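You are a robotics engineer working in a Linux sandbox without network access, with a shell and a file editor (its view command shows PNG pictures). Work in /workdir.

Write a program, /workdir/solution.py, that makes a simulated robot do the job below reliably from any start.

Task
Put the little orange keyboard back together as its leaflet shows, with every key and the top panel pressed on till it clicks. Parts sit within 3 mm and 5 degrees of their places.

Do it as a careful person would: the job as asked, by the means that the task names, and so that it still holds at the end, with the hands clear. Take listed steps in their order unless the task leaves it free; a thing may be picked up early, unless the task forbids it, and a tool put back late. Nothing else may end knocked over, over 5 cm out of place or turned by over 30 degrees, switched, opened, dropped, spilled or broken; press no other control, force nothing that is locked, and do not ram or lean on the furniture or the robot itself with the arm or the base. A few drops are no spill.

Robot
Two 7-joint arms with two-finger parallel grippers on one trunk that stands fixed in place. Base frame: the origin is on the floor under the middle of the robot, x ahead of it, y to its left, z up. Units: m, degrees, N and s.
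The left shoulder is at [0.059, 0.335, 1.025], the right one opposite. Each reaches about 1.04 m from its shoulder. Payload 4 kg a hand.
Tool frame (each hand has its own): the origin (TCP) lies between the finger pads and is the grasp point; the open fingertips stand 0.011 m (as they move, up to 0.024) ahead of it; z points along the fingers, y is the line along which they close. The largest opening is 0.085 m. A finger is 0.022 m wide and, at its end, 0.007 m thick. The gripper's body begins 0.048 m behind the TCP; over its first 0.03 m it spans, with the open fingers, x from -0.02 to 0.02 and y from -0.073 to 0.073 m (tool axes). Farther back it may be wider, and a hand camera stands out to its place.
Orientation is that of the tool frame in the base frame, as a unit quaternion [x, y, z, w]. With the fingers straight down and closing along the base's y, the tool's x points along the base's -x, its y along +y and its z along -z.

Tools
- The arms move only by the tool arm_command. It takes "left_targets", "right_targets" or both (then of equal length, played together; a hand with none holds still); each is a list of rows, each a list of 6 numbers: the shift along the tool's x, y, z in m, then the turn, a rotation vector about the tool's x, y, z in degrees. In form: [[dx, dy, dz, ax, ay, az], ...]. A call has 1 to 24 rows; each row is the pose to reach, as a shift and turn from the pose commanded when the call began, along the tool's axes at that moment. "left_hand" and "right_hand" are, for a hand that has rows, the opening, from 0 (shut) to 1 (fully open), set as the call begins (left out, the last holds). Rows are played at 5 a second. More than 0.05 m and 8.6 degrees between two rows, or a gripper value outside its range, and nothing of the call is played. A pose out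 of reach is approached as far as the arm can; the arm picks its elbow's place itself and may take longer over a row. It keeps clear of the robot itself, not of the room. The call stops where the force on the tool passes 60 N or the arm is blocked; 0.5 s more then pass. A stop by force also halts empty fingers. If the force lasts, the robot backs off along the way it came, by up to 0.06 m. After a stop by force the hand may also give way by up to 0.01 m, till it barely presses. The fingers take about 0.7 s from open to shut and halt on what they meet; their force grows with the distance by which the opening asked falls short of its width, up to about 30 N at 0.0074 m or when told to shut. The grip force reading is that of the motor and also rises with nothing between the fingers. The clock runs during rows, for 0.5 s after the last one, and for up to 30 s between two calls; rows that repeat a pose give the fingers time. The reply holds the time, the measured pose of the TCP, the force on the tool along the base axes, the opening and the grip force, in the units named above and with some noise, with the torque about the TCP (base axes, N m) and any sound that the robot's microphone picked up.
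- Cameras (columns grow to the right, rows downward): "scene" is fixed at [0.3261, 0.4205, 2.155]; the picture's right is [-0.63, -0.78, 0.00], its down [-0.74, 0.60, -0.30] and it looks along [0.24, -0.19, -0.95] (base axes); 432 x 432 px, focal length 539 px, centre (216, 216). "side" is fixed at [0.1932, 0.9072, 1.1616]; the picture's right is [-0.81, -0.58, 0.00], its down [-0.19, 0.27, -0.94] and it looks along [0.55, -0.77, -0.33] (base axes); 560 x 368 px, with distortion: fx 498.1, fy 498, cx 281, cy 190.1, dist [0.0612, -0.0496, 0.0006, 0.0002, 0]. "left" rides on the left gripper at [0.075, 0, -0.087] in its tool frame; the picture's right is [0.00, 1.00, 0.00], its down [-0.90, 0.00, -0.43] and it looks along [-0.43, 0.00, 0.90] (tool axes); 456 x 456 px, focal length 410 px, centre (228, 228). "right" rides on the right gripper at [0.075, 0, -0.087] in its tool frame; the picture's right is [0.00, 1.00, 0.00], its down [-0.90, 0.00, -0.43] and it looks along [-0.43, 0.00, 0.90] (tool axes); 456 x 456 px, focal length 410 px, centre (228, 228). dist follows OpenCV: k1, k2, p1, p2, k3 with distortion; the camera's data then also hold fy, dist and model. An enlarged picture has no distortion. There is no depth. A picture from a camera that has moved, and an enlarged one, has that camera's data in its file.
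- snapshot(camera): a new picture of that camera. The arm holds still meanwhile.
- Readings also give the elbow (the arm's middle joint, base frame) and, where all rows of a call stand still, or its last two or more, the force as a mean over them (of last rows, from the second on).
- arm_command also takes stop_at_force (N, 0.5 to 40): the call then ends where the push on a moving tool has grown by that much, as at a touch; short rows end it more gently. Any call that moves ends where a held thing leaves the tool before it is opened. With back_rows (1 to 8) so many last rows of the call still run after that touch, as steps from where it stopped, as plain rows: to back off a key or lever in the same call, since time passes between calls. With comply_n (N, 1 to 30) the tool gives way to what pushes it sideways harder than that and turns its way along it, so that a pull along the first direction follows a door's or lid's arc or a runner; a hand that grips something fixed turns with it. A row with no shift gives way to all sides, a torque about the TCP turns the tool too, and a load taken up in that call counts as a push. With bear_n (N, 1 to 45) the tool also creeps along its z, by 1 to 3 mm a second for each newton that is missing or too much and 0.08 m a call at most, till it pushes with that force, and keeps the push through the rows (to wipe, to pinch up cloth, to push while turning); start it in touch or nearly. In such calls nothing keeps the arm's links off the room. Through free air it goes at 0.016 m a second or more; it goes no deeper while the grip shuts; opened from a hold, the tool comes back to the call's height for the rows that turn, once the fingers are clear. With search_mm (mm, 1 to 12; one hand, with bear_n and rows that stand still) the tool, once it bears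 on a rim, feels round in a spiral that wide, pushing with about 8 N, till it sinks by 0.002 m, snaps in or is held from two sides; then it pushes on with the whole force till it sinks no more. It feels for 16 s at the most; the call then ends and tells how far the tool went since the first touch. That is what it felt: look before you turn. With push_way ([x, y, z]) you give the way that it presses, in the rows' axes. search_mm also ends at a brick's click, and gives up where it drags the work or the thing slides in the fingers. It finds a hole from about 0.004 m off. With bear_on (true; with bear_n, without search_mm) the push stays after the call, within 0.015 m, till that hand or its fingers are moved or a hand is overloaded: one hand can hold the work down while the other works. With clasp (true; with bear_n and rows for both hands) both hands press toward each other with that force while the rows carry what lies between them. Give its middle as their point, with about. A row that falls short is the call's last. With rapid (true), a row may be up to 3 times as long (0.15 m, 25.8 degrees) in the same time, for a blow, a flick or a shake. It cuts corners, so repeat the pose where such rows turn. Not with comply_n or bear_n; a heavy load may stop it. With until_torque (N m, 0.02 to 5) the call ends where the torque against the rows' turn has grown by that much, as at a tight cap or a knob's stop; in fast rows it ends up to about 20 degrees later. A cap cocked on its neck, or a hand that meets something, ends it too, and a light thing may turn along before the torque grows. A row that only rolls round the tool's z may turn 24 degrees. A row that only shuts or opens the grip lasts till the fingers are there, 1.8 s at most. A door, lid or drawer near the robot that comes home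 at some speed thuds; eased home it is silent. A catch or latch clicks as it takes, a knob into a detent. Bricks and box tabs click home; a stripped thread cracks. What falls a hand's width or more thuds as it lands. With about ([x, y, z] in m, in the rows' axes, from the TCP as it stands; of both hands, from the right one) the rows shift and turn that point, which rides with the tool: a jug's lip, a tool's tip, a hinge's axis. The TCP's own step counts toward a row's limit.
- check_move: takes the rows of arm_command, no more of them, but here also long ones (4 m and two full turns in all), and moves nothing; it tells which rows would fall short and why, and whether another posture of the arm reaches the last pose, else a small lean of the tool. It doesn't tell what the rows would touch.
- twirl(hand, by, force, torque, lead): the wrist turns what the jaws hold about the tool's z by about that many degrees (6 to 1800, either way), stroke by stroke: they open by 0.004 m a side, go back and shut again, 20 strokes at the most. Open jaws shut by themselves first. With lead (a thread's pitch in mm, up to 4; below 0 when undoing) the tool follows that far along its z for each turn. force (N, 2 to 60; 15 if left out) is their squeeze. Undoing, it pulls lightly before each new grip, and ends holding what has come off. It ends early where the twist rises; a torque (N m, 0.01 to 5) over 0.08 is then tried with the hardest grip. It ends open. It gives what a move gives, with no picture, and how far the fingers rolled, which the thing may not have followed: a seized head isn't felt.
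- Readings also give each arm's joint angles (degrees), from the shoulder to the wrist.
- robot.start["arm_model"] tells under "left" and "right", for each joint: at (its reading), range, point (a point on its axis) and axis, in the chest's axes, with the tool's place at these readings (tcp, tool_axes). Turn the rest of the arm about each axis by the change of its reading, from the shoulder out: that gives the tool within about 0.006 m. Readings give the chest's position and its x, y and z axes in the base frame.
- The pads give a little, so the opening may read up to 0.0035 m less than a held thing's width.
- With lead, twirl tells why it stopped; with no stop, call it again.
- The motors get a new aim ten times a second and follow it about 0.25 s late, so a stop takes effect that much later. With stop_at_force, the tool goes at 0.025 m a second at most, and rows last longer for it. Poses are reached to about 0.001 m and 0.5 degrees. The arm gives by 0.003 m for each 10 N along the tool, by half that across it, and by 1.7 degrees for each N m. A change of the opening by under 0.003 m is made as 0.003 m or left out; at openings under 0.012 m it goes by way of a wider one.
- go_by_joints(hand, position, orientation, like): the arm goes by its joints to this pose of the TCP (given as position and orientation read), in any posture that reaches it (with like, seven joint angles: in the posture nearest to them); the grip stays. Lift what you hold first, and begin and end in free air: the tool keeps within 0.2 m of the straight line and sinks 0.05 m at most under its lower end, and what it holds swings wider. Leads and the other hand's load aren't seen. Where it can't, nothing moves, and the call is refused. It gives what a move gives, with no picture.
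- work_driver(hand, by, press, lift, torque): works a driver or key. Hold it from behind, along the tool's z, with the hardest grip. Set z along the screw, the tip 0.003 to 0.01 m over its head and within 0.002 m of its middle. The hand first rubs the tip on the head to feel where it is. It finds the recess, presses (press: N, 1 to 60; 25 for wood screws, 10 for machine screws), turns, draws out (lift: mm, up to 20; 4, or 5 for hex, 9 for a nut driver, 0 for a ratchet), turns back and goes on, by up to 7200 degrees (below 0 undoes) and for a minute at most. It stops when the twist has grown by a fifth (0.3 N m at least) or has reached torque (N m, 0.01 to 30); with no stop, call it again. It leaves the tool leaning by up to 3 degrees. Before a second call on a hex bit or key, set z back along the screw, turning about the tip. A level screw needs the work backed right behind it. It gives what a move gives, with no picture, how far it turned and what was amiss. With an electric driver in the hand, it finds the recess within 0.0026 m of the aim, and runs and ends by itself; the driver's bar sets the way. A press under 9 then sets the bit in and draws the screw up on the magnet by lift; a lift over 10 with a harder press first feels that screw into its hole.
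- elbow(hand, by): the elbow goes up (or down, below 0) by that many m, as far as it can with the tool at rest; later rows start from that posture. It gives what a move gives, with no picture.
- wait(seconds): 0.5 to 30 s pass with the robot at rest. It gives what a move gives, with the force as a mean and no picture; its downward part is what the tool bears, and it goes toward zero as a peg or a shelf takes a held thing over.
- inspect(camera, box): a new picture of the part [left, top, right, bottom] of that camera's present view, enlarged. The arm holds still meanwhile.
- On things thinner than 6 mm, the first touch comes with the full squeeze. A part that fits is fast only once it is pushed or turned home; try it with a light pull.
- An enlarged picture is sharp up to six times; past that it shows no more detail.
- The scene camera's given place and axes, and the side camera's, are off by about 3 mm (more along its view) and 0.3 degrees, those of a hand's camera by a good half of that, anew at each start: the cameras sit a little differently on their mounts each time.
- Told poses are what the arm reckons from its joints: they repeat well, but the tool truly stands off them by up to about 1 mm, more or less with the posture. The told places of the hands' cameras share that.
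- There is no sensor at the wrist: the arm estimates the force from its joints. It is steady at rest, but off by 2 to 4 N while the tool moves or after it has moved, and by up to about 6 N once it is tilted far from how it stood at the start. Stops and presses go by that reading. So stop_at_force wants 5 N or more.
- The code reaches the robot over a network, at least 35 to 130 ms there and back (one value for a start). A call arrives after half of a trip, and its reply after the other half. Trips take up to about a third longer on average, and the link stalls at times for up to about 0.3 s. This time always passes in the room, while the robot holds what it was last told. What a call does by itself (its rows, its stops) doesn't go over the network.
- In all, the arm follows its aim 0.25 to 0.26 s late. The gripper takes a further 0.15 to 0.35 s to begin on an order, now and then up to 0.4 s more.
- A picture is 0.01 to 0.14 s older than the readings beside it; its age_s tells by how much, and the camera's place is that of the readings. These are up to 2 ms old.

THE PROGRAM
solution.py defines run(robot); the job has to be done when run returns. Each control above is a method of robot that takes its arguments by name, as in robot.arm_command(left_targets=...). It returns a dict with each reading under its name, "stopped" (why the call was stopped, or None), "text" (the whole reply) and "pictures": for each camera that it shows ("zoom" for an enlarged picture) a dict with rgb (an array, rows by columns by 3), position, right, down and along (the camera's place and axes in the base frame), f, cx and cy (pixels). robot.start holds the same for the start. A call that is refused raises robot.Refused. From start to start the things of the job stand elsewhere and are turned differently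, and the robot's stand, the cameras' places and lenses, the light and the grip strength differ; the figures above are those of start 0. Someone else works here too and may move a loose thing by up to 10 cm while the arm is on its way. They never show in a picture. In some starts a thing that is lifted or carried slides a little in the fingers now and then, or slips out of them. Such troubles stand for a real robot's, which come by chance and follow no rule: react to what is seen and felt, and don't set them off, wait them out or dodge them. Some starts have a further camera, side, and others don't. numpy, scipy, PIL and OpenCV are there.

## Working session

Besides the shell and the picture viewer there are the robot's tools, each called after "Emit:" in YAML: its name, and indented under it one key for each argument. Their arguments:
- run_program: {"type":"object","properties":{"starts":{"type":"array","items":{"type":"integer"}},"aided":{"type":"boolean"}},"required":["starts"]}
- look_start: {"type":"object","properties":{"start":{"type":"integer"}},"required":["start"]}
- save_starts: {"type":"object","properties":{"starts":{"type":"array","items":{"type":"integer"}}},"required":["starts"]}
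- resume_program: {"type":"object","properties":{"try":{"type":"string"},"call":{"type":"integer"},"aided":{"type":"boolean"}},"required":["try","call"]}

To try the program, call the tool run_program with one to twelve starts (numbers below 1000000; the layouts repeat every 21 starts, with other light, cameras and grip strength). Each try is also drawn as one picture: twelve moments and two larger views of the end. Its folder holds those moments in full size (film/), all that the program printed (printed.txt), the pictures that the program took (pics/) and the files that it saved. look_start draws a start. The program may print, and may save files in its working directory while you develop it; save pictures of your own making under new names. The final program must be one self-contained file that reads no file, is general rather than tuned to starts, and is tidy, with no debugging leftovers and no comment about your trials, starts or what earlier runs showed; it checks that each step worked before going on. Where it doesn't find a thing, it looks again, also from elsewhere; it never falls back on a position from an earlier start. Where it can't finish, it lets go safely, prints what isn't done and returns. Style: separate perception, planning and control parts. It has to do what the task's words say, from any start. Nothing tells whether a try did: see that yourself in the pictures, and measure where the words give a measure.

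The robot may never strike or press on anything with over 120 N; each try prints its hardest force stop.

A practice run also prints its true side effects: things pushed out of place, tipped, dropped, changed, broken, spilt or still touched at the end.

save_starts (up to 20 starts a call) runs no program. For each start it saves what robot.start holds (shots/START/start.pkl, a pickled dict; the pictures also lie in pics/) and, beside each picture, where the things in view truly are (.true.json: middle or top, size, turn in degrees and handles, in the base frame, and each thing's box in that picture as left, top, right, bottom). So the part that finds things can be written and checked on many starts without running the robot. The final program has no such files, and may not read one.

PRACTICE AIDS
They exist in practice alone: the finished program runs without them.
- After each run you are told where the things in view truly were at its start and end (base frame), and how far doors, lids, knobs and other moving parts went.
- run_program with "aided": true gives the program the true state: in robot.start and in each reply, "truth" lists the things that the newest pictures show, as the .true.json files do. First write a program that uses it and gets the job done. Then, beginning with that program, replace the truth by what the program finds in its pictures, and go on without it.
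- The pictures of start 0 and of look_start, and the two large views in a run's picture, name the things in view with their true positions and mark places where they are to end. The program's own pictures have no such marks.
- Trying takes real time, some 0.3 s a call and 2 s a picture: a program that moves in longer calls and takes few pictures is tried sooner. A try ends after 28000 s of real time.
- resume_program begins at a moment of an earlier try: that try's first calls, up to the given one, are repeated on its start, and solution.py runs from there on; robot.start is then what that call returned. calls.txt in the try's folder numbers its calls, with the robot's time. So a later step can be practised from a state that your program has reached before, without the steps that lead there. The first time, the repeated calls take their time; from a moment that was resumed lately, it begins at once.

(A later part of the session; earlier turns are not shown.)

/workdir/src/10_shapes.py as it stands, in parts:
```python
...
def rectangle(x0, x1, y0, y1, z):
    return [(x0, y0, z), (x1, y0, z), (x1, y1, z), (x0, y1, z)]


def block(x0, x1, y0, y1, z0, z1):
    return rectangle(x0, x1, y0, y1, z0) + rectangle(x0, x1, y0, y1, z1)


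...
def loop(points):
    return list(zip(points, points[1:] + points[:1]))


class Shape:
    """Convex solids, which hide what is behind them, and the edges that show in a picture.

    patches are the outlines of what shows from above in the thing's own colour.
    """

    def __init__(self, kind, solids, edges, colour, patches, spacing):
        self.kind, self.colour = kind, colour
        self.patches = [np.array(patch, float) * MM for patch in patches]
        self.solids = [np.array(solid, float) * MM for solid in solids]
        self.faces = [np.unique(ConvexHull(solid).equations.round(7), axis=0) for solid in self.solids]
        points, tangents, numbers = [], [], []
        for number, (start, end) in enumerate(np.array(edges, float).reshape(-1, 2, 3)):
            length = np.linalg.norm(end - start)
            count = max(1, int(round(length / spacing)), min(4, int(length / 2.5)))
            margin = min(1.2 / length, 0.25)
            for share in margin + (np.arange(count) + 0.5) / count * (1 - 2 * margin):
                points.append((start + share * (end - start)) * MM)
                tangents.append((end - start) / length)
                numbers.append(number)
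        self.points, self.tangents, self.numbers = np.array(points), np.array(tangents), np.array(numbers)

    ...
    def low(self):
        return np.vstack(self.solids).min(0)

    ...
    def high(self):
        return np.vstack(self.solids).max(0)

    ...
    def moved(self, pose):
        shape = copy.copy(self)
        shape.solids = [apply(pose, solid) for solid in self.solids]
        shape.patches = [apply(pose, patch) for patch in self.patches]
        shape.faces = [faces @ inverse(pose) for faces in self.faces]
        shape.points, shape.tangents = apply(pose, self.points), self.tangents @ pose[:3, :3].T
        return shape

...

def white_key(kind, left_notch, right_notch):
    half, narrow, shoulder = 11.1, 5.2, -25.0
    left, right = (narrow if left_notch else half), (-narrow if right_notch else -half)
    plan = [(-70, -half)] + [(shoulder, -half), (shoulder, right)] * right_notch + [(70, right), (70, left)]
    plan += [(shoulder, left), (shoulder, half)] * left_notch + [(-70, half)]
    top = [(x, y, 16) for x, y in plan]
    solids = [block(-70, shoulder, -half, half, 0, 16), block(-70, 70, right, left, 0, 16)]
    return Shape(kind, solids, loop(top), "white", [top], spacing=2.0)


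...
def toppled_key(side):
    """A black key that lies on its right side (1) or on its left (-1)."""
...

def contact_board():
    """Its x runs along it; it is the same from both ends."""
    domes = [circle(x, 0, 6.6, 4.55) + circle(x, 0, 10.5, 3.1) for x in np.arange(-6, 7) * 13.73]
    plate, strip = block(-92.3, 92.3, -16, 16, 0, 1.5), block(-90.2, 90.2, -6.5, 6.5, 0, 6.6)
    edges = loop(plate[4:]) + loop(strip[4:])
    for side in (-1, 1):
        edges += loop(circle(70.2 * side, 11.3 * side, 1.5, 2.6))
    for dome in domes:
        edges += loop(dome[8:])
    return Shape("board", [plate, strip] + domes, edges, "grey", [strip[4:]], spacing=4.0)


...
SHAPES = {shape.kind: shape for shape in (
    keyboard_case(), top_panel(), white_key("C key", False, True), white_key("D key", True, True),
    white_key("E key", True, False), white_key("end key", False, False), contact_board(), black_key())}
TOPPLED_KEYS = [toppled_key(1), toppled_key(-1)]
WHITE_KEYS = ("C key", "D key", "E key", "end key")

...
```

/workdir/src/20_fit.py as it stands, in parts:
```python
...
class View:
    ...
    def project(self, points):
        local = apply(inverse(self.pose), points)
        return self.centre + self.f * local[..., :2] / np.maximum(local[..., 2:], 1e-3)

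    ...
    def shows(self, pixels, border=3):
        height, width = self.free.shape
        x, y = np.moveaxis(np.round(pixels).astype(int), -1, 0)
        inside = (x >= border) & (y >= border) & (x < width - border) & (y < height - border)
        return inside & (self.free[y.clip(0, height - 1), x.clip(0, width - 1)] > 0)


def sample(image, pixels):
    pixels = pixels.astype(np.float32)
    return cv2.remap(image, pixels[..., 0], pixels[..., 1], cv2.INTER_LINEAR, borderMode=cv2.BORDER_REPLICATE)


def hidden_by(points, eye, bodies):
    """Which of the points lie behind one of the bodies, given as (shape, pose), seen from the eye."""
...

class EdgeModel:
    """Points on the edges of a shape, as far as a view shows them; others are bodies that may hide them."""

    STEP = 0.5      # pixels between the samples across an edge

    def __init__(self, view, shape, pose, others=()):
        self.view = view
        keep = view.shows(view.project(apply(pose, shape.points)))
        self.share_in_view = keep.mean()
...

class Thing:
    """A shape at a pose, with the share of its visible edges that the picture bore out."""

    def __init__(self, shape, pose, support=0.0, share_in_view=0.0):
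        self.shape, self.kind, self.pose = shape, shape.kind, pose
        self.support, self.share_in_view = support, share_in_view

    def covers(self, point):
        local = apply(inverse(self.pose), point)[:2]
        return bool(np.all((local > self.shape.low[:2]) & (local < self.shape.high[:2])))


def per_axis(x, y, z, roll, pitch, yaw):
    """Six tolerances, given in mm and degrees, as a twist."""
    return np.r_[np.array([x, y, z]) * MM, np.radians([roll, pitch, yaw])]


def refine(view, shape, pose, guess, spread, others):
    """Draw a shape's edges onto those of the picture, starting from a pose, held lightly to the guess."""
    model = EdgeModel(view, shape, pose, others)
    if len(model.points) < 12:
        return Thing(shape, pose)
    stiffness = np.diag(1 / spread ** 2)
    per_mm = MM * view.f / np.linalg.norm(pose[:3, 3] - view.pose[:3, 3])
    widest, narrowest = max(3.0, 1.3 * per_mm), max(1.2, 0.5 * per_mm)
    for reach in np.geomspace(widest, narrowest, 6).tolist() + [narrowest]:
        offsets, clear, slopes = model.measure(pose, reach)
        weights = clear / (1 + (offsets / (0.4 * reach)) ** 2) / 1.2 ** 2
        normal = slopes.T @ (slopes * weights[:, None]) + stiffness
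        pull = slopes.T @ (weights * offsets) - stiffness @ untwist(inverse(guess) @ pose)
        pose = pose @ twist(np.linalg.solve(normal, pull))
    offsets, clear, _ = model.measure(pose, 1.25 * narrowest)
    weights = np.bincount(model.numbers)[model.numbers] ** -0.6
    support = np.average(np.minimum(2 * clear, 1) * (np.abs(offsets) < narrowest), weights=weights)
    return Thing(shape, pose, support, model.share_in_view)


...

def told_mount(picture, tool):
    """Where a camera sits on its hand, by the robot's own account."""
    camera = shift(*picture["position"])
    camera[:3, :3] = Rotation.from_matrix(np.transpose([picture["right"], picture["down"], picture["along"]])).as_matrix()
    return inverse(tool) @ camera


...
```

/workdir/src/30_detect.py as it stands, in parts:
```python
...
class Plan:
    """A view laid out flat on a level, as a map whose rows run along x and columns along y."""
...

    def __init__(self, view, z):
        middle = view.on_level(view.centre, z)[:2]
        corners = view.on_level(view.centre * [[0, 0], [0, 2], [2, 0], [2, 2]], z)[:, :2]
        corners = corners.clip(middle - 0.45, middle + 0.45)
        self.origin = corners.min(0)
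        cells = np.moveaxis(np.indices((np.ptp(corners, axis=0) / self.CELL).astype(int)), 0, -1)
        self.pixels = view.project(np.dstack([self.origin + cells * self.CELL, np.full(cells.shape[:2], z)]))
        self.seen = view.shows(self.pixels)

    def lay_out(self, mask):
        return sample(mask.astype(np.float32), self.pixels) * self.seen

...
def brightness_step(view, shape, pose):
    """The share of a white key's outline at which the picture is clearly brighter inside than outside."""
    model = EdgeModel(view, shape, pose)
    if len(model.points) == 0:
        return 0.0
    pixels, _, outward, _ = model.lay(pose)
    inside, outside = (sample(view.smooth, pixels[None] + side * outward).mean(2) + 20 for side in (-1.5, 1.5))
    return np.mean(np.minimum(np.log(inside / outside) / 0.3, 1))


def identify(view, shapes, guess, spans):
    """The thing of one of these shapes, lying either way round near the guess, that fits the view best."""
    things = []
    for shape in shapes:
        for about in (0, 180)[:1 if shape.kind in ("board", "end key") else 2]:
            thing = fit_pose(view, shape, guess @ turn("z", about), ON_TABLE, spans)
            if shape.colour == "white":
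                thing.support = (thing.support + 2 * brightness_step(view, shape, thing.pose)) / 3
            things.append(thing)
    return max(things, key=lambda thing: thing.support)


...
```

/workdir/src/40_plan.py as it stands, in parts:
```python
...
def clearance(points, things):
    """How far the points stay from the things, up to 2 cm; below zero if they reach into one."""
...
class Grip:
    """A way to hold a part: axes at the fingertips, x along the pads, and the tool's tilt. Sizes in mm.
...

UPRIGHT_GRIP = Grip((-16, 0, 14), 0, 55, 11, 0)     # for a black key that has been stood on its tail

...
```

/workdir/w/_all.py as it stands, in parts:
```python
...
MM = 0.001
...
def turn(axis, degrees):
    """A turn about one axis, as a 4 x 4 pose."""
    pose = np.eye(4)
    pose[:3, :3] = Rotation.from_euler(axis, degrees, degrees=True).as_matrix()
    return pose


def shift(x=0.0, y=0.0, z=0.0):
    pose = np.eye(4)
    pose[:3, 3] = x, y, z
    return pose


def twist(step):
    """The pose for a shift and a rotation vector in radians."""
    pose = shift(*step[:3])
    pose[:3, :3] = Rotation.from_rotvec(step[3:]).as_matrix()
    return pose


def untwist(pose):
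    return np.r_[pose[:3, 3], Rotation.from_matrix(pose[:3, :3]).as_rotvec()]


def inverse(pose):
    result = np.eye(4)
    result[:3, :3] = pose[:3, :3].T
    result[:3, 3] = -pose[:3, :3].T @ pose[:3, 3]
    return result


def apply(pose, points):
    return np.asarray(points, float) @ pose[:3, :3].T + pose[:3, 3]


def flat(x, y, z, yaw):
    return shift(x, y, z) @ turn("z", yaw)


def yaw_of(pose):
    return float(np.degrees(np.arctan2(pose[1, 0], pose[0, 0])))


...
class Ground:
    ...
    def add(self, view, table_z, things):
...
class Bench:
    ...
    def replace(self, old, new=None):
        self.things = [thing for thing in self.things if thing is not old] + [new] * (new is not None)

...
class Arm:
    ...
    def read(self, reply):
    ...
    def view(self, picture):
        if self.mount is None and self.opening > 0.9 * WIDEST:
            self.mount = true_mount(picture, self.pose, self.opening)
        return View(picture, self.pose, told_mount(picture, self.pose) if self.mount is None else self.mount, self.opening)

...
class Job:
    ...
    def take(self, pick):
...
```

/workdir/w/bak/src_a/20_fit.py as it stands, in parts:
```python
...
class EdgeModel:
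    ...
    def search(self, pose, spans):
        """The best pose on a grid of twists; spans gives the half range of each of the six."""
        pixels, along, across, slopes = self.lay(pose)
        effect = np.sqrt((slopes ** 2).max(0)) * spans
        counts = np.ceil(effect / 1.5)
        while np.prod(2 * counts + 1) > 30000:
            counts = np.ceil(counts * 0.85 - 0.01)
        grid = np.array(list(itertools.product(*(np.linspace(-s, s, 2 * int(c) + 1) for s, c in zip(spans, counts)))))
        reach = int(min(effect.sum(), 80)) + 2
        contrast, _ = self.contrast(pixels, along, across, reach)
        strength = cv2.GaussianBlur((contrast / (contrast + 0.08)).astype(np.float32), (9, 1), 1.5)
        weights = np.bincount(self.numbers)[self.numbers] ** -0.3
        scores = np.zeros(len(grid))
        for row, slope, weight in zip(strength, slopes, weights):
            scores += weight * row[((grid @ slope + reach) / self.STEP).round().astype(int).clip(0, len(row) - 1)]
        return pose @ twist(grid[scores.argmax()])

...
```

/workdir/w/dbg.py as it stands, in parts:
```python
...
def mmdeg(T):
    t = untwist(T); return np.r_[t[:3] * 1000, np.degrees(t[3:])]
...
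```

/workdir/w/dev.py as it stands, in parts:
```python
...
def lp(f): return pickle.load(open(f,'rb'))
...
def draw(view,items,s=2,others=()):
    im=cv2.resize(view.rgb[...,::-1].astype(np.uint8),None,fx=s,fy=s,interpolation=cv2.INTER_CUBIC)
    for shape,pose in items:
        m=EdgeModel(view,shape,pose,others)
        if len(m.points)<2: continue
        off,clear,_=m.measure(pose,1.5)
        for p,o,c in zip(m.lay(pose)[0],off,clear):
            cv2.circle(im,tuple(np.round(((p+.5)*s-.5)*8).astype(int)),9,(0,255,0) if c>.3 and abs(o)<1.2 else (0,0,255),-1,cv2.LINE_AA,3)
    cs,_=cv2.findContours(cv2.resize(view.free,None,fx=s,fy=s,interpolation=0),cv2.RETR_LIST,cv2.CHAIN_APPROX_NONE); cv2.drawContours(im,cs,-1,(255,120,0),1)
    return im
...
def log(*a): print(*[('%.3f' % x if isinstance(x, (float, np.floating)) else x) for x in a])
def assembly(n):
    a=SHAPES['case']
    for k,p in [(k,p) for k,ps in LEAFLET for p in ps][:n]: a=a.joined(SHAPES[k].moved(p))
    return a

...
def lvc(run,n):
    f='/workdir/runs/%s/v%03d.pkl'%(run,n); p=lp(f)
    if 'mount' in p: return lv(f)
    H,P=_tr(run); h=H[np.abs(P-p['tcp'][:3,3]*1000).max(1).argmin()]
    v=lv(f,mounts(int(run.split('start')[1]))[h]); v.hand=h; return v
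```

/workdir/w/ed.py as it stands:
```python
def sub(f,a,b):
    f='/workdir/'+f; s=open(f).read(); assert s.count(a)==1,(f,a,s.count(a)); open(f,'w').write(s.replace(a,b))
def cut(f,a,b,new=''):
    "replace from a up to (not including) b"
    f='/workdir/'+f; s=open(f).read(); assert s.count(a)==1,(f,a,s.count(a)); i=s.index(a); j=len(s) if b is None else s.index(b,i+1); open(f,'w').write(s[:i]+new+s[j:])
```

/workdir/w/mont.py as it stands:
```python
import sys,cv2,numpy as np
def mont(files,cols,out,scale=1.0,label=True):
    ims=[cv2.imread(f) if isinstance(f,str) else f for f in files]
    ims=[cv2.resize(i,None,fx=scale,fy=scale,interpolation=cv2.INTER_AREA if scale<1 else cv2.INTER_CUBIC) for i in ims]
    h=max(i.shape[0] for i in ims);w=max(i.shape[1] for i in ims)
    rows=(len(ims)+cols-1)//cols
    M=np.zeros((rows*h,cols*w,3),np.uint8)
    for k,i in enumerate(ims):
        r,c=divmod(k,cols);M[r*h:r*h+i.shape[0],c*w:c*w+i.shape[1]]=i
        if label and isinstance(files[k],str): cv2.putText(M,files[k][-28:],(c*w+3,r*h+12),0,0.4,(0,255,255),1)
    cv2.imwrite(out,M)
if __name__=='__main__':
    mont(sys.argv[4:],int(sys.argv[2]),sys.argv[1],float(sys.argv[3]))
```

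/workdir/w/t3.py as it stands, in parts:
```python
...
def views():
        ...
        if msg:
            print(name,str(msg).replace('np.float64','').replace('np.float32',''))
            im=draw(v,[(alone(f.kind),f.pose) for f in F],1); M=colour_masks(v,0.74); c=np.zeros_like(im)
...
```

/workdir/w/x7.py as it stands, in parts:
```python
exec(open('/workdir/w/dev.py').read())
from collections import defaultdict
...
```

View /workdir/w/a.png

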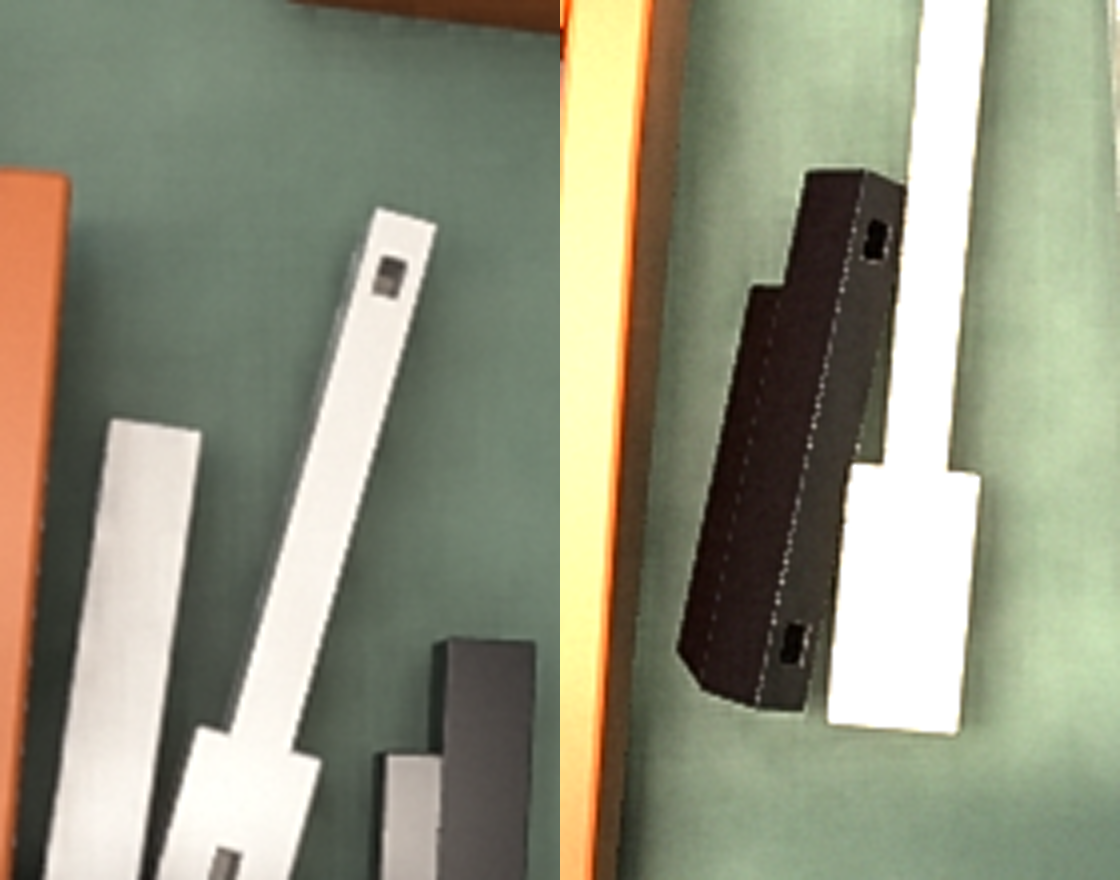

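```bash
cd /workdir && cat > /tmp/e.py <<'EOF'
import sys,re; sys.path.insert(0,'/workdir/w')
from ed import *
F='src/20_fit.py'
cut(F,'class EdgeModel:','class Thing:','''class Edges:
    """Points on the edges of a shape, as far as a view shows them; others are bodies that may hide them."""

    STEP = 0.5      # pixels between the samples across an edge

    def __init__(self, view, shape, pose, others=()):
        self.view = view
        keep = view.shows(view.project(apply(pose, shape.points)))
        self.share_in_view = keep.mean()
        keep[keep] = ~hidden_by(apply(pose, shape.points[keep]), view.pose[:3, 3], [(shape, pose), *others])
        self.points, self.tangents = shape.points[keep], shape.tangents[keep]
        self.counts = np.bincount(shape.numbers[keep])[shape.numbers[keep]]     # of the points on each one's edge

    def lay(self, pose):
        """The points' pixels, and the directions along and across their edges there."""
        pixels = self.view.project(apply(pose, self.points))
        along = self.view.project(apply(pose, self.points + 1e-4 * self.tangents)) - pixels
        along /= np.linalg.norm(along, axis=1, keepdims=True) + 1e-12
        return pixels, along, np.stack([-along[:, 1], along[:, 0]], axis=1)

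    def slopes(self, pose):
        """By how many pixels a twist of the shape moves each point across its edge."""
        across, to_camera = self.lay(pose)[2], inverse(self.view.pose) @ pose
        local = apply(to_camera, self.points)
        slope = np.column_stack([across, -(across * local[:, :2]).sum(1) / local[:, 2]]) * self.view.f / local[:, 2:]
        slope = slope @ to_camera[:3, :3]
        return np.hstack([slope, np.cross(self.points, slope)])

    def contrast(self, pose, offsets):
        """The colour change per pixel, relative to the brightness, on a line across each point."""
        pixels, along, across = self.lay(pose)
        offsets = np.r_[offsets[0] - self.STEP, offsets, offsets[-1] + self.STEP]
        line = pixels[:, None] + offsets[None, :, None] * across[:, None]
        colours = sum(sample(self.view.smooth, line + side * along[:, None]) for side in (-1.5, 0, 1.5)) / 3
        change = np.linalg.norm(colours[:, 2:] - colours[:, :-2], axis=2) / (2 * self.STEP)
        return change / (cv2.GaussianBlur(colours[:, 1:-1].mean(2), (49, 1), 8) + 60)


class EdgeModel:
    """The edges of a shape in one view or in several."""

    def __init__(self, views, shape, pose, others):
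        every = [Edges(view, shape, pose, others) for view in views]
        self.share_in_view = max(edges.share_in_view for edges in every)
        self.counts = np.concatenate([edges.counts for edges in every])
        self.shown = [edges for edges in every if len(edges.points)]

    def slopes(self, pose):
        return np.vstack([edges.slopes(pose) for edges in self.shown])

    def contrast(self, pose, reach):
        offsets = np.arange(-reach, reach + Edges.STEP / 2, Edges.STEP)
        return np.vstack([edges.contrast(pose, offsets) for edges in self.shown]), offsets

    def search(self, pose, spans, most=4):
        """The best distinct poses on a grid of twists; spans gives the half range of each of the six."""
        slopes = self.slopes(pose)
        effect = np.sqrt((slopes ** 2).max(0)) * spans
        counts = np.ceil(effect / 1.5)
        while np.prod(2 * counts + 1) > 30000:
            counts = np.ceil(counts * 0.85 - 0.01)
        steps = [np.linspace(-span, span, 2 * int(count) + 1) for span, count in zip(spans, counts)]
        grid = np.stack(np.meshgrid(*steps, indexing="ij"), axis=-1).reshape(-1, 6)
        reach, cell = int(min(effect.sum(), 80)) + 2, max((effect / np.maximum(counts, 1)).max(), 1.5)
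        contrast, _ = self.contrast(pose, reach)
        strength = cv2.GaussianBlur((contrast / (contrast + 0.08)).astype(np.float32), (0, 1), cell)
        weights = self.counts ** -0.3
        scores = np.zeros(len(grid))
        for row, slope, weight in zip(strength, slopes, weights):
            scores += weight * row.take(((grid @ slope + reach) / Edges.STEP + 0.5).astype(int), mode="clip")
        poses, enough = [], 0.8 * scores.max()
        while len(poses) < most and scores.max() >= enough:
            best = grid[scores.argmax()]
            poses.append(pose @ twist(best))
            moments = slopes.T @ (slopes * weights[:, None]) / weights.sum()
            scores[(((grid - best) @ moments) * (grid - best)).sum(1) < (1.5 * cell) ** 2] = -1
        return poses

    def measure(self, pose, reach):
        """How far from each point the picture's edge lies, and how clear it is."""
        contrast, offsets = self.contrast(pose, reach + 1)
        middle = contrast[:, 1:-1]
        peaks = (middle >= contrast[:, :-2]) & (middle > contrast[:, 2:])
        best = (peaks * np.sqrt(middle) * np.exp(-0.5 * (offsets[1:-1] / reach) ** 2)).argmax(1)
        rows = np.arange(len(best))
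        before, top, after = (contrast[rows, best + n] for n in range(3))
        fine = 0.5 * (after - before) / np.maximum(2 * top - before - after, 1e-6)
        clear = peaks[rows, best] * np.clip((top - 0.02) / 0.06, 0, 1)
        return offsets[best + 1] + Edges.STEP * fine.clip(-1, 1), clear


''')
sub(F,'''    """A shape at a pose, with the share of its visible edges that the picture bore out."""

    def __init__(self, shape, pose, support=0.0, share_in_view=0.0):
        self.shape, self.kind, self.pose = shape, shape.kind, pose
        self.support, self.share_in_view = support, share_in_view
''','''    """A shape at a pose.

    support is the share of its visible edges that the pictures bore out, and evidence the weight of
    those edges less that of the others.
    """

    def __init__(self, shape, pose, support=0.0, share_in_view=0.0, evidence=0.0):
        self.shape, self.kind, self.pose = shape, shape.kind, pose
        self.support, self.share_in_view, self.evidence = support, share_in_view, evidence
''')
cut(F,'def refine(','def told_mount(','''def refine(views, shape, pose, guess, spread, others):
    """Draw a shape's edges onto those of the pictures, starting from a pose, held lightly to the guess."""
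    model = EdgeModel(views, shape, pose, others)
    if len(model.counts) < 12:
        return Thing(shape, pose)
    stiffness = np.diag(1 / spread ** 2)
    per_mm = MM * views[0].f / np.linalg.norm(pose[:3, 3] - views[0].pose[:3, 3])
    widest, narrowest = max(3.0, 1.3 * per_mm), max(1.2, 0.5 * per_mm)
    for reach in np.geomspace(widest, narrowest, 6).tolist() + [narrowest]:
        (offsets, clear), slopes = model.measure(pose, reach), model.slopes(pose)
        weights = clear / (1 + (offsets / (0.4 * reach)) ** 2) / 1.2 ** 2
        normal = slopes.T @ (slopes * weights[:, None]) + stiffness
        pull = slopes.T @ (weights * offsets) - stiffness @ untwist(inverse(guess) @ pose)
        pose = pose @ twist(np.linalg.solve(normal, pull))
    offsets, clear = model.measure(pose, 1.25 * narrowest)
    weights = model.counts ** -0.6
    support = np.average(np.minimum(2 * clear, 1) * (np.abs(offsets) < narrowest), weights=weights)
    return Thing(shape, pose, support, model.share_in_view, (2 * support - 1) * weights.sum())


def fit_pose(views, shape, guess, spread, spans=None, others=(), axes=np.eye(4)):
    """Fit the edges of a shape to some views, and give the thing that was seen.

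    spread tells how far the pose is likely to be from the guess and spans how far to search,
    both along the axes, which are given in the thing's own; others are bodies that may hide it.
    """
    about_axes, guess = shape.moved(inverse(axes)), guess @ axes
    starts = [guess]
    if spans is not None:
        model = EdgeModel(views, about_axes, guess, others)
        starts = model.search(guess, spans) if len(model.counts) >= 12 else starts
    fits = [refine(views, about_axes, start, guess, spread, others) for start in starts]
    best = fits[np.argmax([fit.support - 0.01 * rank for rank, fit in enumerate(fits)])]
    return Thing(shape, best.pose @ inverse(axes), best.support, best.share_in_view, best.evidence)


''')
for f in ('20_fit','30_detect','35_bench','60_job'):
    p='/workdir/src/%s.py'%f; s=open(p).read(); s=s.replace('fit_pose(view,','fit_pose([view],'); open(p,'w').write(s)
sub('src/30_detect.py','''    model = EdgeModel(view, shape, pose)
    if len(model.points) == 0:
        return 0.0
    pixels, _, outward, _ = model.lay(pose)
''','''    pixels, _, outward = Edges(view, shape, pose).lay(pose)
    if len(pixels) == 0:
        return 0.0
''')
sub('w/dev.py','''        m=EdgeModel(view,shape,pose,others)
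        if len(m.points)<2: continue
        off,clear,_=m.measure(pose,1.5)
        for p,o,c in zip(m.lay(pose)[0],off,clear):''','''        m=EdgeModel([view],shape,pose,others)
        if len(m.counts)<2: continue
        off,clear=m.measure(pose,1.5)
        for p,o,c in zip(m.shown[0].lay(pose)[0],off,clear):''')

F='src/10_shapes.py'
cut(F,'def white_key(','def contact_board(','''def peg_holes(*places, z=0.0):
    return [edge for x in places for edge in loop(rectangle(x - 3.3, x + 3.3, -2.3, 2.3, z))]


def white_key(kind, left_notch, right_notch):
    half, narrow, shoulder = 11.1, 5.2, -25.0
    left, right = (narrow if left_notch else half), (-narrow if right_notch else -half)
    plan = [(-70, -half)] + [(shoulder, -half), (shoulder, right)] * right_notch + [(70, right), (70, left)]
    plan += [(shoulder, left), (shoulder, half)] * left_notch + [(-70, half)]
    top, base = ([(x, y, z) for x, y in plan] for z in (16, 0))
    solids = [block(-70, shoulder, -half, half, 0, 16), block(-70, 70, right, left, 0, 16)]
    shape = Shape(kind, solids, loop(top), "white", [top], spacing=2.0)
    shape.all_round = Shape(kind, solids, loop(top) + loop(base) + [*zip(top, base)] + peg_holes(-48, 59), "white", [top], 4)
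    return shape


def black_key():
    top, waist = rectangle(-40.9, 25, -3.95, 3.95, 26.2), rectangle(-46.3, 25, -5.35, 5.35, 15.8)
    body, tail = block(-46.3, 46.3, -5.35, 5.35, 0.7, 15.8), rectangle(25, 46.3, -5.35, 5.35, 15.8)
    edges = loop(top) + loop(tail)[:3] + loop(body[:4]) + loop(waist)[:1] + loop(waist)[2:]
    shape = Shape("black key", [body, top + waist], edges, "black", [body[4:]], spacing=2.5)
    edges += [*zip(body[:4], body[4:]), *zip(top, waist)]
    shape.all_round = Shape("black key", [body, top + waist], edges, "black", [body[4:]], spacing=3.0)
    return shape


''')
sub(F,'''    patches are the outlines of what shows from above in the thing's own colour.
''','''    patches are the outlines of what shows from above in the thing's own colour.
    all_round is the same thing with the edges that it takes to know it in any attitude.
''')
sub(F,'''        self.kind, self.colour = kind, colour
''','''        self.kind, self.colour, self.all_round = kind, colour, self
''')
sub(F,'TOPPLED_KEYS = [toppled_key(1), toppled_key(-1)]\n','')
sub(F,'''def peg_holes(*places, z=0.0):
    return [edge for x in places for edge in loop(rectangle(x - 3.3, x + 3.3, -2.3, 2.3, z))]


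''','')
sub(F,'''    shape.all_round = Shape(kind, solids, loop(top) + loop(base) + [*zip(top, base)] + peg_holes(-48, 59), "white", [top], 4)
''','''    holes = [edge for x in (-48, 59) for edge in loop(rectangle(x - 3.3, x + 3.3, -2.3, 2.3, 0))]
    shape.all_round = Shape(kind, solids, loop(top) + loop(base) + [*zip(top, base)] + holes, "white", [top], 3.0)
''')
sub('src/30_detect.py','''    def __init__(self, view, z):
        middle''','''    def __init__(self, view, z, fineness=1):
        middle''')
sub('src/30_detect.py','''        cells = np.moveaxis(np.indices((np.ptp(corners, axis=0) / self.CELL).astype(int)), 0, -1)
''','''        cells = np.moveaxis(np.indices((np.ptp(corners, axis=0) / self.CELL).astype(int) * fineness), 0, -1)
        cells = (cells + 0.5) / fineness - 0.5
''')
sub('src/40_plan.py','''UPRIGHT_GRIP = Grip((-16, 0, 14), 0, 55, 11, 0) ''','''UPRIGHT_GRIP = Grip((-16, 0, 14), 0, 55, 11, 0) ''')
EOF
python3 /tmp/e.py && cat > src/32_strays.py <<'EOF'


def bodies(things):
    return [(thing.shape, thing.pose) for thing in things]


def attitudes(shape, step=90):
    """The ways in which a part may be rolled about its length, as poses that have its middle at the origin."""
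    rolls = range(0, 360, step) if shape.colour in ("white", "black") else (0,)
    return [turn("x", roll) @ lengthwise(shape) @ shift(*-(shape.low + shape.high) / 2) for roll in rolls]


def lengthwise(shape):
    """The turn that lays a part's length along x."""
    return turn("z", 90 * (shape.high[1] > shape.high[0]))


def unexplained_edges(view, z, known):
    """A plan of a level with the edges that no known thing accounts for.

    Each cell holds a complex number: the edge's strength, at twice the edge's angle.
    """
    explained = np.zeros(view.free.shape, np.uint8)
    for thing in known:
        others = bodies(other for other in known if other is not thing)
        pixels, along, _ = Edges(view, thing.shape.all_round, thing.pose, others).lay(thing.pose)
        cv2.polylines(explained, np.stack([pixels - 2.5 * along, pixels + 2.5 * along], 1).round().astype(np.int32), False, 1, 3)
    fine = Plan(view, z, 3)
    colours = sample(view.smooth, fine.pixels)
    change = (np.gradient(colours, axis=1) - 1j * np.gradient(colours, axis=0))
    square = (change ** 2).sum(2) / (cv2.GaussianBlur(colours.mean(2), (0, 0), 4) + 60) ** 2
    contrast = np.sqrt(np.abs(square)) + 1e-6
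    field = square / contrast / (contrast + 0.08) * fine.lay_out(1 - explained)
    field = cv2.GaussianBlur(np.dstack([field.real, field.imag]).astype(np.float32), (0, 0), 1.8)
    return cv2.resize(field, None, fx=1 / 3, fy=1 / 3, interpolation=cv2.INTER_AREA)


@functools.lru_cache(maxsize=None)
def outline_stencils(shape):
    """For each attitude and yaw of a part: that pose, and weights for its edges as they show from above."""
    radius = int(np.linalg.norm(shape.high - shape.low) / 2 / Plan.CELL) + 2
    found = []
    for attitude in attitudes(shape):
        laid = shape.moved(attitude)
        keep = ~hidden_by(laid.points, np.array([0, 0, 0.3]), [(laid, np.eye(4))]) & (np.abs(laid.tangents[:, 2]) < 0.5)
        keep &= laid.points[:, 2] > laid.low[2] + 2 * MM
        weights = np.bincount(laid.numbers[keep])[laid.numbers[keep]] ** -0.3
        for yaw in range(0, 360, 4):
            spots = (laid.points[keep] @ (1, 1j, 0)) * np.exp(1j * np.radians(yaw)) / Plan.CELL + radius * (1 + 1j)
            values = weights / weights.sum() * (laid.tangents[keep] @ (1, 1j, 0) * np.exp(1j * np.radians(yaw))) ** 2
            stencil = np.zeros((2 * radius + 1,) * 2, complex)
            np.add.at(stencil, (spots.real.round().astype(int), spots.imag.round().astype(int)), values)
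            found.append((flat(0, 0, -laid.high[2], yaw) @ attitude, stencil.real.astype(np.float32), stencil.imag.astype(np.float32)))
    return found


def stray_guesses(view, shape, table_z, known, most=6):
    """Poses at which a part would account for edges that are left over in a view, the best first."""
    peaks = []
    for z in table_z + np.array([14, 30, 46]) * MM:
        origin, field = Plan(view, z).origin, unexplained_edges(view, z, known)
        for pose, *stencil in outline_stencils(shape):
            scores = sum(cv2.filter2D(field[..., n], -1, stencil[n], borderType=cv2.BORDER_CONSTANT) for n in (0, 1))
            cell = np.unravel_index(scores.argmax(), scores.shape)
            peaks.append((scores[cell], shift(*(origin + np.array(cell) * Plan.CELL), z) @ pose))
    guesses = []
    for score, pose in sorted(peaks, key=lambda peak: -peak[0]):
        ends = view.project(apply(pose, apply(inverse(attitudes(shape)[0]), [(-0.04, 0, 0), (0.04, 0, 0)])))
        if all(min(np.abs(ends - other).max(), np.abs(ends[::-1] - other).max()) > 9 for other, _, _ in guesses):
            guesses.append((ends, pose, score))
        if len(guesses) == most:
            break
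    log('guesses', np.array([g[2] for g in guesses]))  #DBG
    return [pose for _, pose, _ in guesses]


def fit_loose(views, shape, guess, known):
    """Fit a part that may lie at any height and slant near the guess."""
    axes = inverse(attitudes(shape)[0])
    axes = axes @ turn("x", -np.degrees(np.arctan2((guess @ axes)[2, 1], (guess @ axes)[2, 2])))
    return fit_pose(views, shape, guess, per_axis(8, 6, 12, 15, 12, 4), per_axis(8, 5, 12, 0, 12, 3), bodies(known), axes)


def find_loose(views, shape, table_z, known, guesses):
    """The part of this shape, in any attitude and near one of the guesses, that the views bear out best."""
    def merit(thing):
        points = apply(thing.pose, shape.points)
        room = min(clearance(points, known), points[:, 2].min() - table_z)
        return thing.evidence - 8 * max(abs(room) / MM - 2.5, 0) * len(views)

    fits = sorted((fit_loose(views, shape, guess, known) for guess in guesses), key=merit)
    log('first', [(round(f.support, 2), round(f.evidence), round(merit(f))) for f in fits])  #DBG
    for rough in fits[-2:]:
        middle = rough.pose @ inverse(attitudes(shape)[0])
        middle = middle @ turn("x", -np.degrees(np.arctan2(middle[2, 1], middle[2, 2])))
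        for about, attitude in itertools.product((0, 180), attitudes(shape, 45)):
            fits.append(fit_loose(views, shape, middle @ turn("z", about) @ attitude, known))
    fits.sort(key=merit)
    log('second', [(round(f.support, 2), round(f.evidence), round(merit(f)), round(np.degrees(np.arctan2(f.pose[2, 1], f.pose[2, 2]))), round(yaw_of(f.pose))) for f in fits[-6:]])  #DBG
    return fits[-1]
EOF
cat > w/t20.py <<'EOF'
from dev import *
import dev, multiprocessing as mp
cv2.setNumThreads(1)
def one(run):
    out=[]; strays=[]; ims=[]
    dev.log=lambda *a: out.append(' '.join(map(str,a)))
    for f in sorted(glob.glob('../runs/%s/drop*.pkl'%run),key=lambda f:int(f.split('drop')[1][:-4])):
        d=lp(f); views=[lvc(run,n) for n in d['views']]
        known=[Thing(assembly(d['done']) if k=='case' else SHAPES[k],p) for k,p in d['things']]+strays
        shape=SHAPES[d['kind']].all_round; t0=time.time()
        out.append('== %s %d %s'%(run,d['views'][0],d['kind']))
        G=stray_guesses(views[0],shape,d['table'],known); t1=time.time()
        s=find_loose(views,shape,d['table'],known,G); strays.append(s)
        out.append('-> %s sup %.2f  %.1fs %.1fs'%(apply(s.pose,(shape.low+shape.high)/2)*1000,s.support,t1-t0,time.time()-t1))
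        im=draw(views[0],[(shape,s.pose)],2,bodies(known[:-0 or None])); c=(views[0].project(s.pose[:3,3])*2).astype(int); c=c.clip((140,240),(912-140,912-240))
        ims.append(im[c[1]-240:c[1]+240,c[0]-140:c[0]+140])
    return out,ims
if __name__=='__main__':
    with mp.Pool(2) as p: R=p.map(one,sys.argv[1:])
    ims=[]
    for o,i in R: print('\n'.join(o)); ims+=i
    while len(ims)%6: ims.append(ims[0]*0)
    cv2.imwrite('a.png',np.vstack([np.hstack(ims[i:i+6]) for i in range(0,len(ims),6)]))
EOF
cd w; rm -f a.png; OMP_NUM_THREADS=1 OPENBLAS_NUM_THREADS=1 timeout 570 python3 t20.py 028_start1 028_start10 028_start12 028_start6 | sed 's/np.float64//g'
```

```text
(no output)
```

```bash
cd /workdir/w; cat > t21.py <<'EOF'
from dev import *
import cProfile,pstats
run='028_start1'; d=lp('../runs/%s/drop26.pkl'%run); views=[lvc(run,n) for n in d['views']]
known=[Thing(assembly(d['done']) if k=='case' else SHAPES[k],p) for k,p in d['things']]
shape=SHAPES[d['kind']].all_round
p=cProfile.Profile(); p.enable(); t0=time.time()
G=stray_guesses(views[0],shape,d['table'],known); print(time.time()-t0)
s=fit_loose(views,shape,G[0],known); print(time.time()-t0,s.support)
p.disable(); pstats.Stats(p).sort_stats('tottime').print_stats(8)
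EOF
OMP_NUM_THREADS=1 OPENBLAS_NUM_THREADS=1 timeout 200 python3 t21.py | cut -c1-150; uptime
```

```text
 23:02:41 up  5:58,  0 users,  load average: 1.01, 1.33, 1.04
```

```bash
cd /workdir && cat > /tmp/e.py <<'EOF'
import sys,re; sys.path.insert(0,'/workdir/w')
from ed import *
F='src/20_fit.py'
sub(F,'''        counts = np.ceil(effect / 1.5)
        while np.prod(2 * counts + 1) > 30000:
            counts = np.ceil(counts * 0.85 - 0.01)
''','''        cell = 1.5
        while np.prod(2 * np.ceil(effect / cell) + 1) > 30000:
            cell *= 1.15
        counts = np.ceil(effect / cell)
''')
sub(F,'''        reach, cell = int(min(effect.sum(), 80)) + 2, max((effect / np.maximum(counts, 1)).max(), 1.5)
''','''        reach = int(min(effect.sum(), 80)) + 2
''')
EOF
python3 /tmp/e.py; cd w; OMP_NUM_THREADS=1 OPENBLAS_NUM_THREADS=1 timeout 100 python3 t21.py | cut -c1-150
```

```text
guesses [0.34 0.32 0.31 0.3  0.28 0.28]
3.0265798568725586
3.169752359390259 0.5934226895205237
         133192 function calls (133186 primitive calls) in 3.170 seconds

   Ordered by: internal time
   List reduced from 265 to 8 due to restriction <8>

   ncalls  tottime  percall  cumtime  percall filename:lineno(function)
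     2160    2.712    0.001    2.712    0.001 {filter2D}
       58    0.124    0.002    0.196    0.003 /workdir/w/_all.py:352(hidden_by)
    14339    0.083    0.000    0.083    0.000 {method 'reduce' of 'numpy.ufunc' objects}
     2394    0.021    0.000    0.022    0.000 /workdir/w/_all.py:59(apply)
        1    0.018    0.018    0.029    0.029 /workdir/w/_all.py:421(search)
        1    0.018    0.018    3.026    3.026 /workdir/w/_all.py:735(stray_guesses)
      404    0.015    0.000    0.033    0.000 /workdir/w/_all.py:330(project)
     1146    0.012    0.000    2.733    0.002 {built-in method builtins.sum}
```

```bash
cd /workdir/w; rm -f a.png; cat > t22.py <<'EOF'
from dev import *
ims=[]
for run,n in (('028_start1',26),('028_start10',34),('028_start12',35)):
    d=lp('../runs/%s/drop%d.pkl'%(run,n)); views=[lvc(run,n) for n in d['views']]
    known=[Thing(assembly(d['done']) if k=='case' else SHAPES[k],p) for k,p in d['things']]
    F=unexplained_edges(views[0],d['table']+0.03,known); m=np.linalg.norm(F,axis=2); print(m.max(),m.shape)
    im=cv2.resize((m[::-1,::-1]*400).clip(0,255).astype(np.uint8),(456,456)); ims.append(np.vstack([np.dstack([im]*3),draw(views[0],bodies(known),1)]))
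cv2.imwrite('a.png',np.hstack(ims))
EOF
python3 t22.py
```

```text
0.66549873 (151, 151)
0.68050635 (151, 151)
0.69952446 (151, 151)
```

View /workdir/w/a.png

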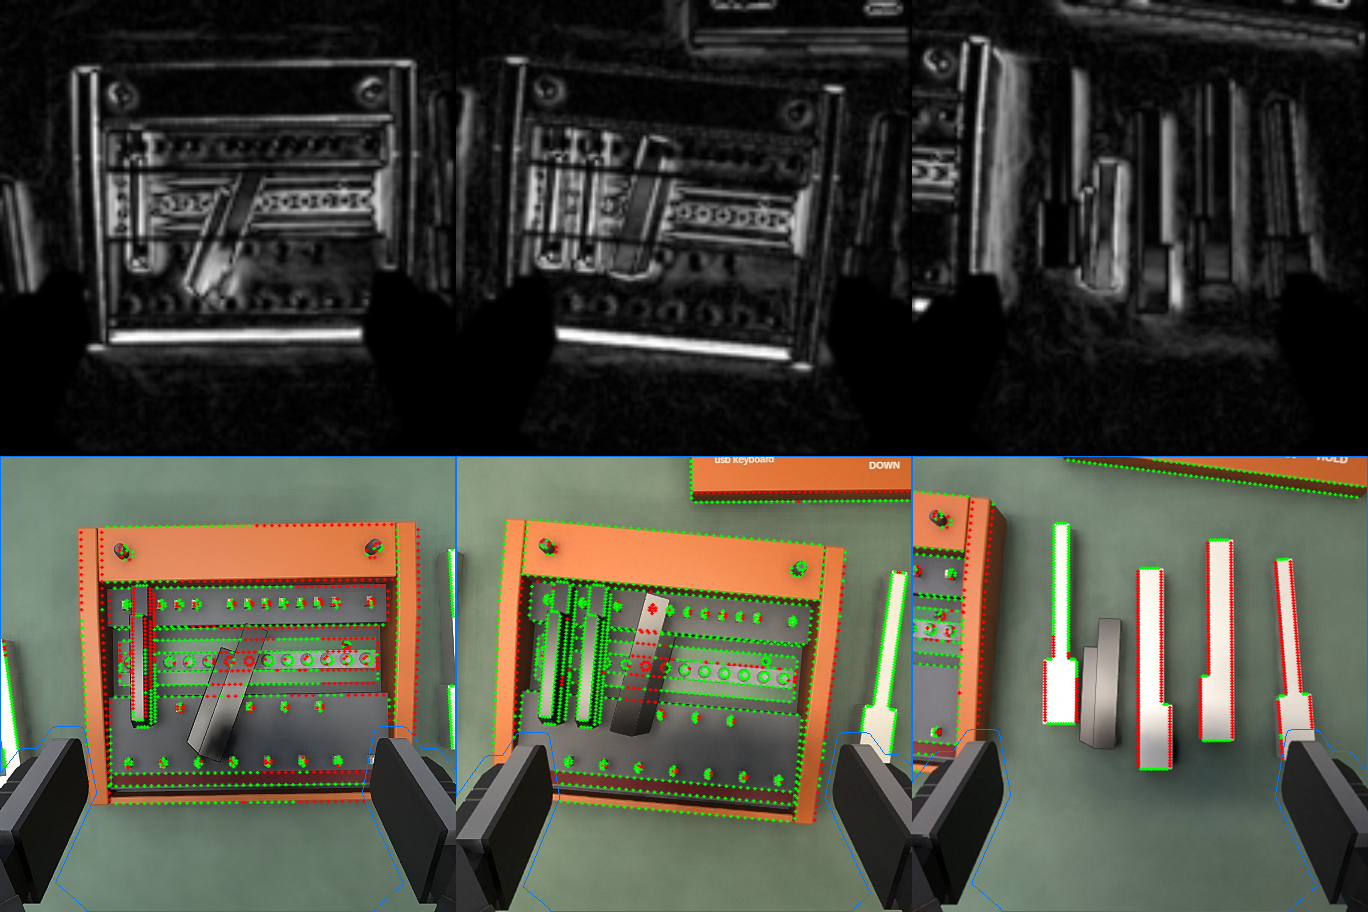

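```bash
cd /workdir && cat > /tmp/e.py <<'EOF'
import sys,re; sys.path.insert(0,'/workdir/w')
from ed import *
F='src/32_strays.py'
sub(F,'''    contrast = np.sqrt(np.abs(square)) + 1e-6
    field = square / contrast / (contrast + 0.08) * fine.lay_out(1 - explained)
''','''    contrast = np.sqrt(np.abs(square)) + 1e-6
    sharp = contrast - cv2.morphologyEx(contrast, cv2.MORPH_OPEN, np.ones((5, 5), np.uint8))
    field = square / contrast ** 2 * sharp / (sharp + 0.05) * fine.lay_out(1 - explained)
''')
sub(F,'''astype(np.int32), False, 1, 3)''','''astype(np.int32), False, 1, 4)''')
sub('w/t22.py','''    F=unexp''','''    for t in known:
        s=fit_pose(views,t.shape,t.pose,per_axis(5,5,2,.4,.4,3),per_axis(6,6,0,0,0,4),bodies(o for o in known if o is not t))
        if s.share_in_view>0.3: print(t.kind,round(s.support,2),round(s.share_in_view,2),mmdeg(inverse(t.pose)@s.pose)); t.pose=s.pose
    F=unexp''')
EOF
python3 /tmp/e.py; cd w; rm -f a.png; python3 t22.py
```

```text
D key 0.94 1.0 [ 1.34 -1.35  2.91 -0.08 -0.27  0.05]
end key 1.0 1.0 [ 0.52 -0.16 -0.39  0.19  0.07  0.22]
C key 1.0 0.85 [-1.29 -0.37 -1.06 -0.11  0.04 -0.63]
D key 0.9 1.0 [-0.59 -1.06 -1.96 -0.13  0.03 -0.58]
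case 0.77 0.96 [ 0.67  0.07  0.03  0.31 -0.25  0.27]
0.6024218 (151, 151)
end key 1.0 0.49 [ 0.39 -1.84  0.13  0.   -0.   -0.11]
D key 1.0 1.0 [ 0.6  -1.79  0.4   0.11  0.04 -0.05]
D key 1.0 1.0 [ 0.71 -0.36 -0.03 -0.14  0.02  0.09]
C key 1.0 1.0 [ 0.55 -0.32  0.83 -0.12  0.02  0.05]
case 0.85 0.97 [-0.05 -0.13  0.28 -0.03 -0.21 -0.03]
0.6172888 (151, 151)
D key 0.97 1.0 [-0.52  0.22  1.11  0.14 -0.31 -0.96]
C key 1.0 1.0 [-0.42 -1.57  1.02 -0.02 -0.3  -0.02]
E key 1.0 1.0 [-0.33 -1.26  1.07 -0.11 -0.23 -0.12]
D key 1.0 1.0 [-0.36 -0.98  0.58 -0.12 -0.06 -0.01]
black key 0.89 1.0 [-0.67 -0.42  1.22  0.29  0.01  0.09]
case 0.92 0.43 [ 0.51  1.14  0.54 -0.27 -0.54 -0.03]
0.584685 (151, 151)
```

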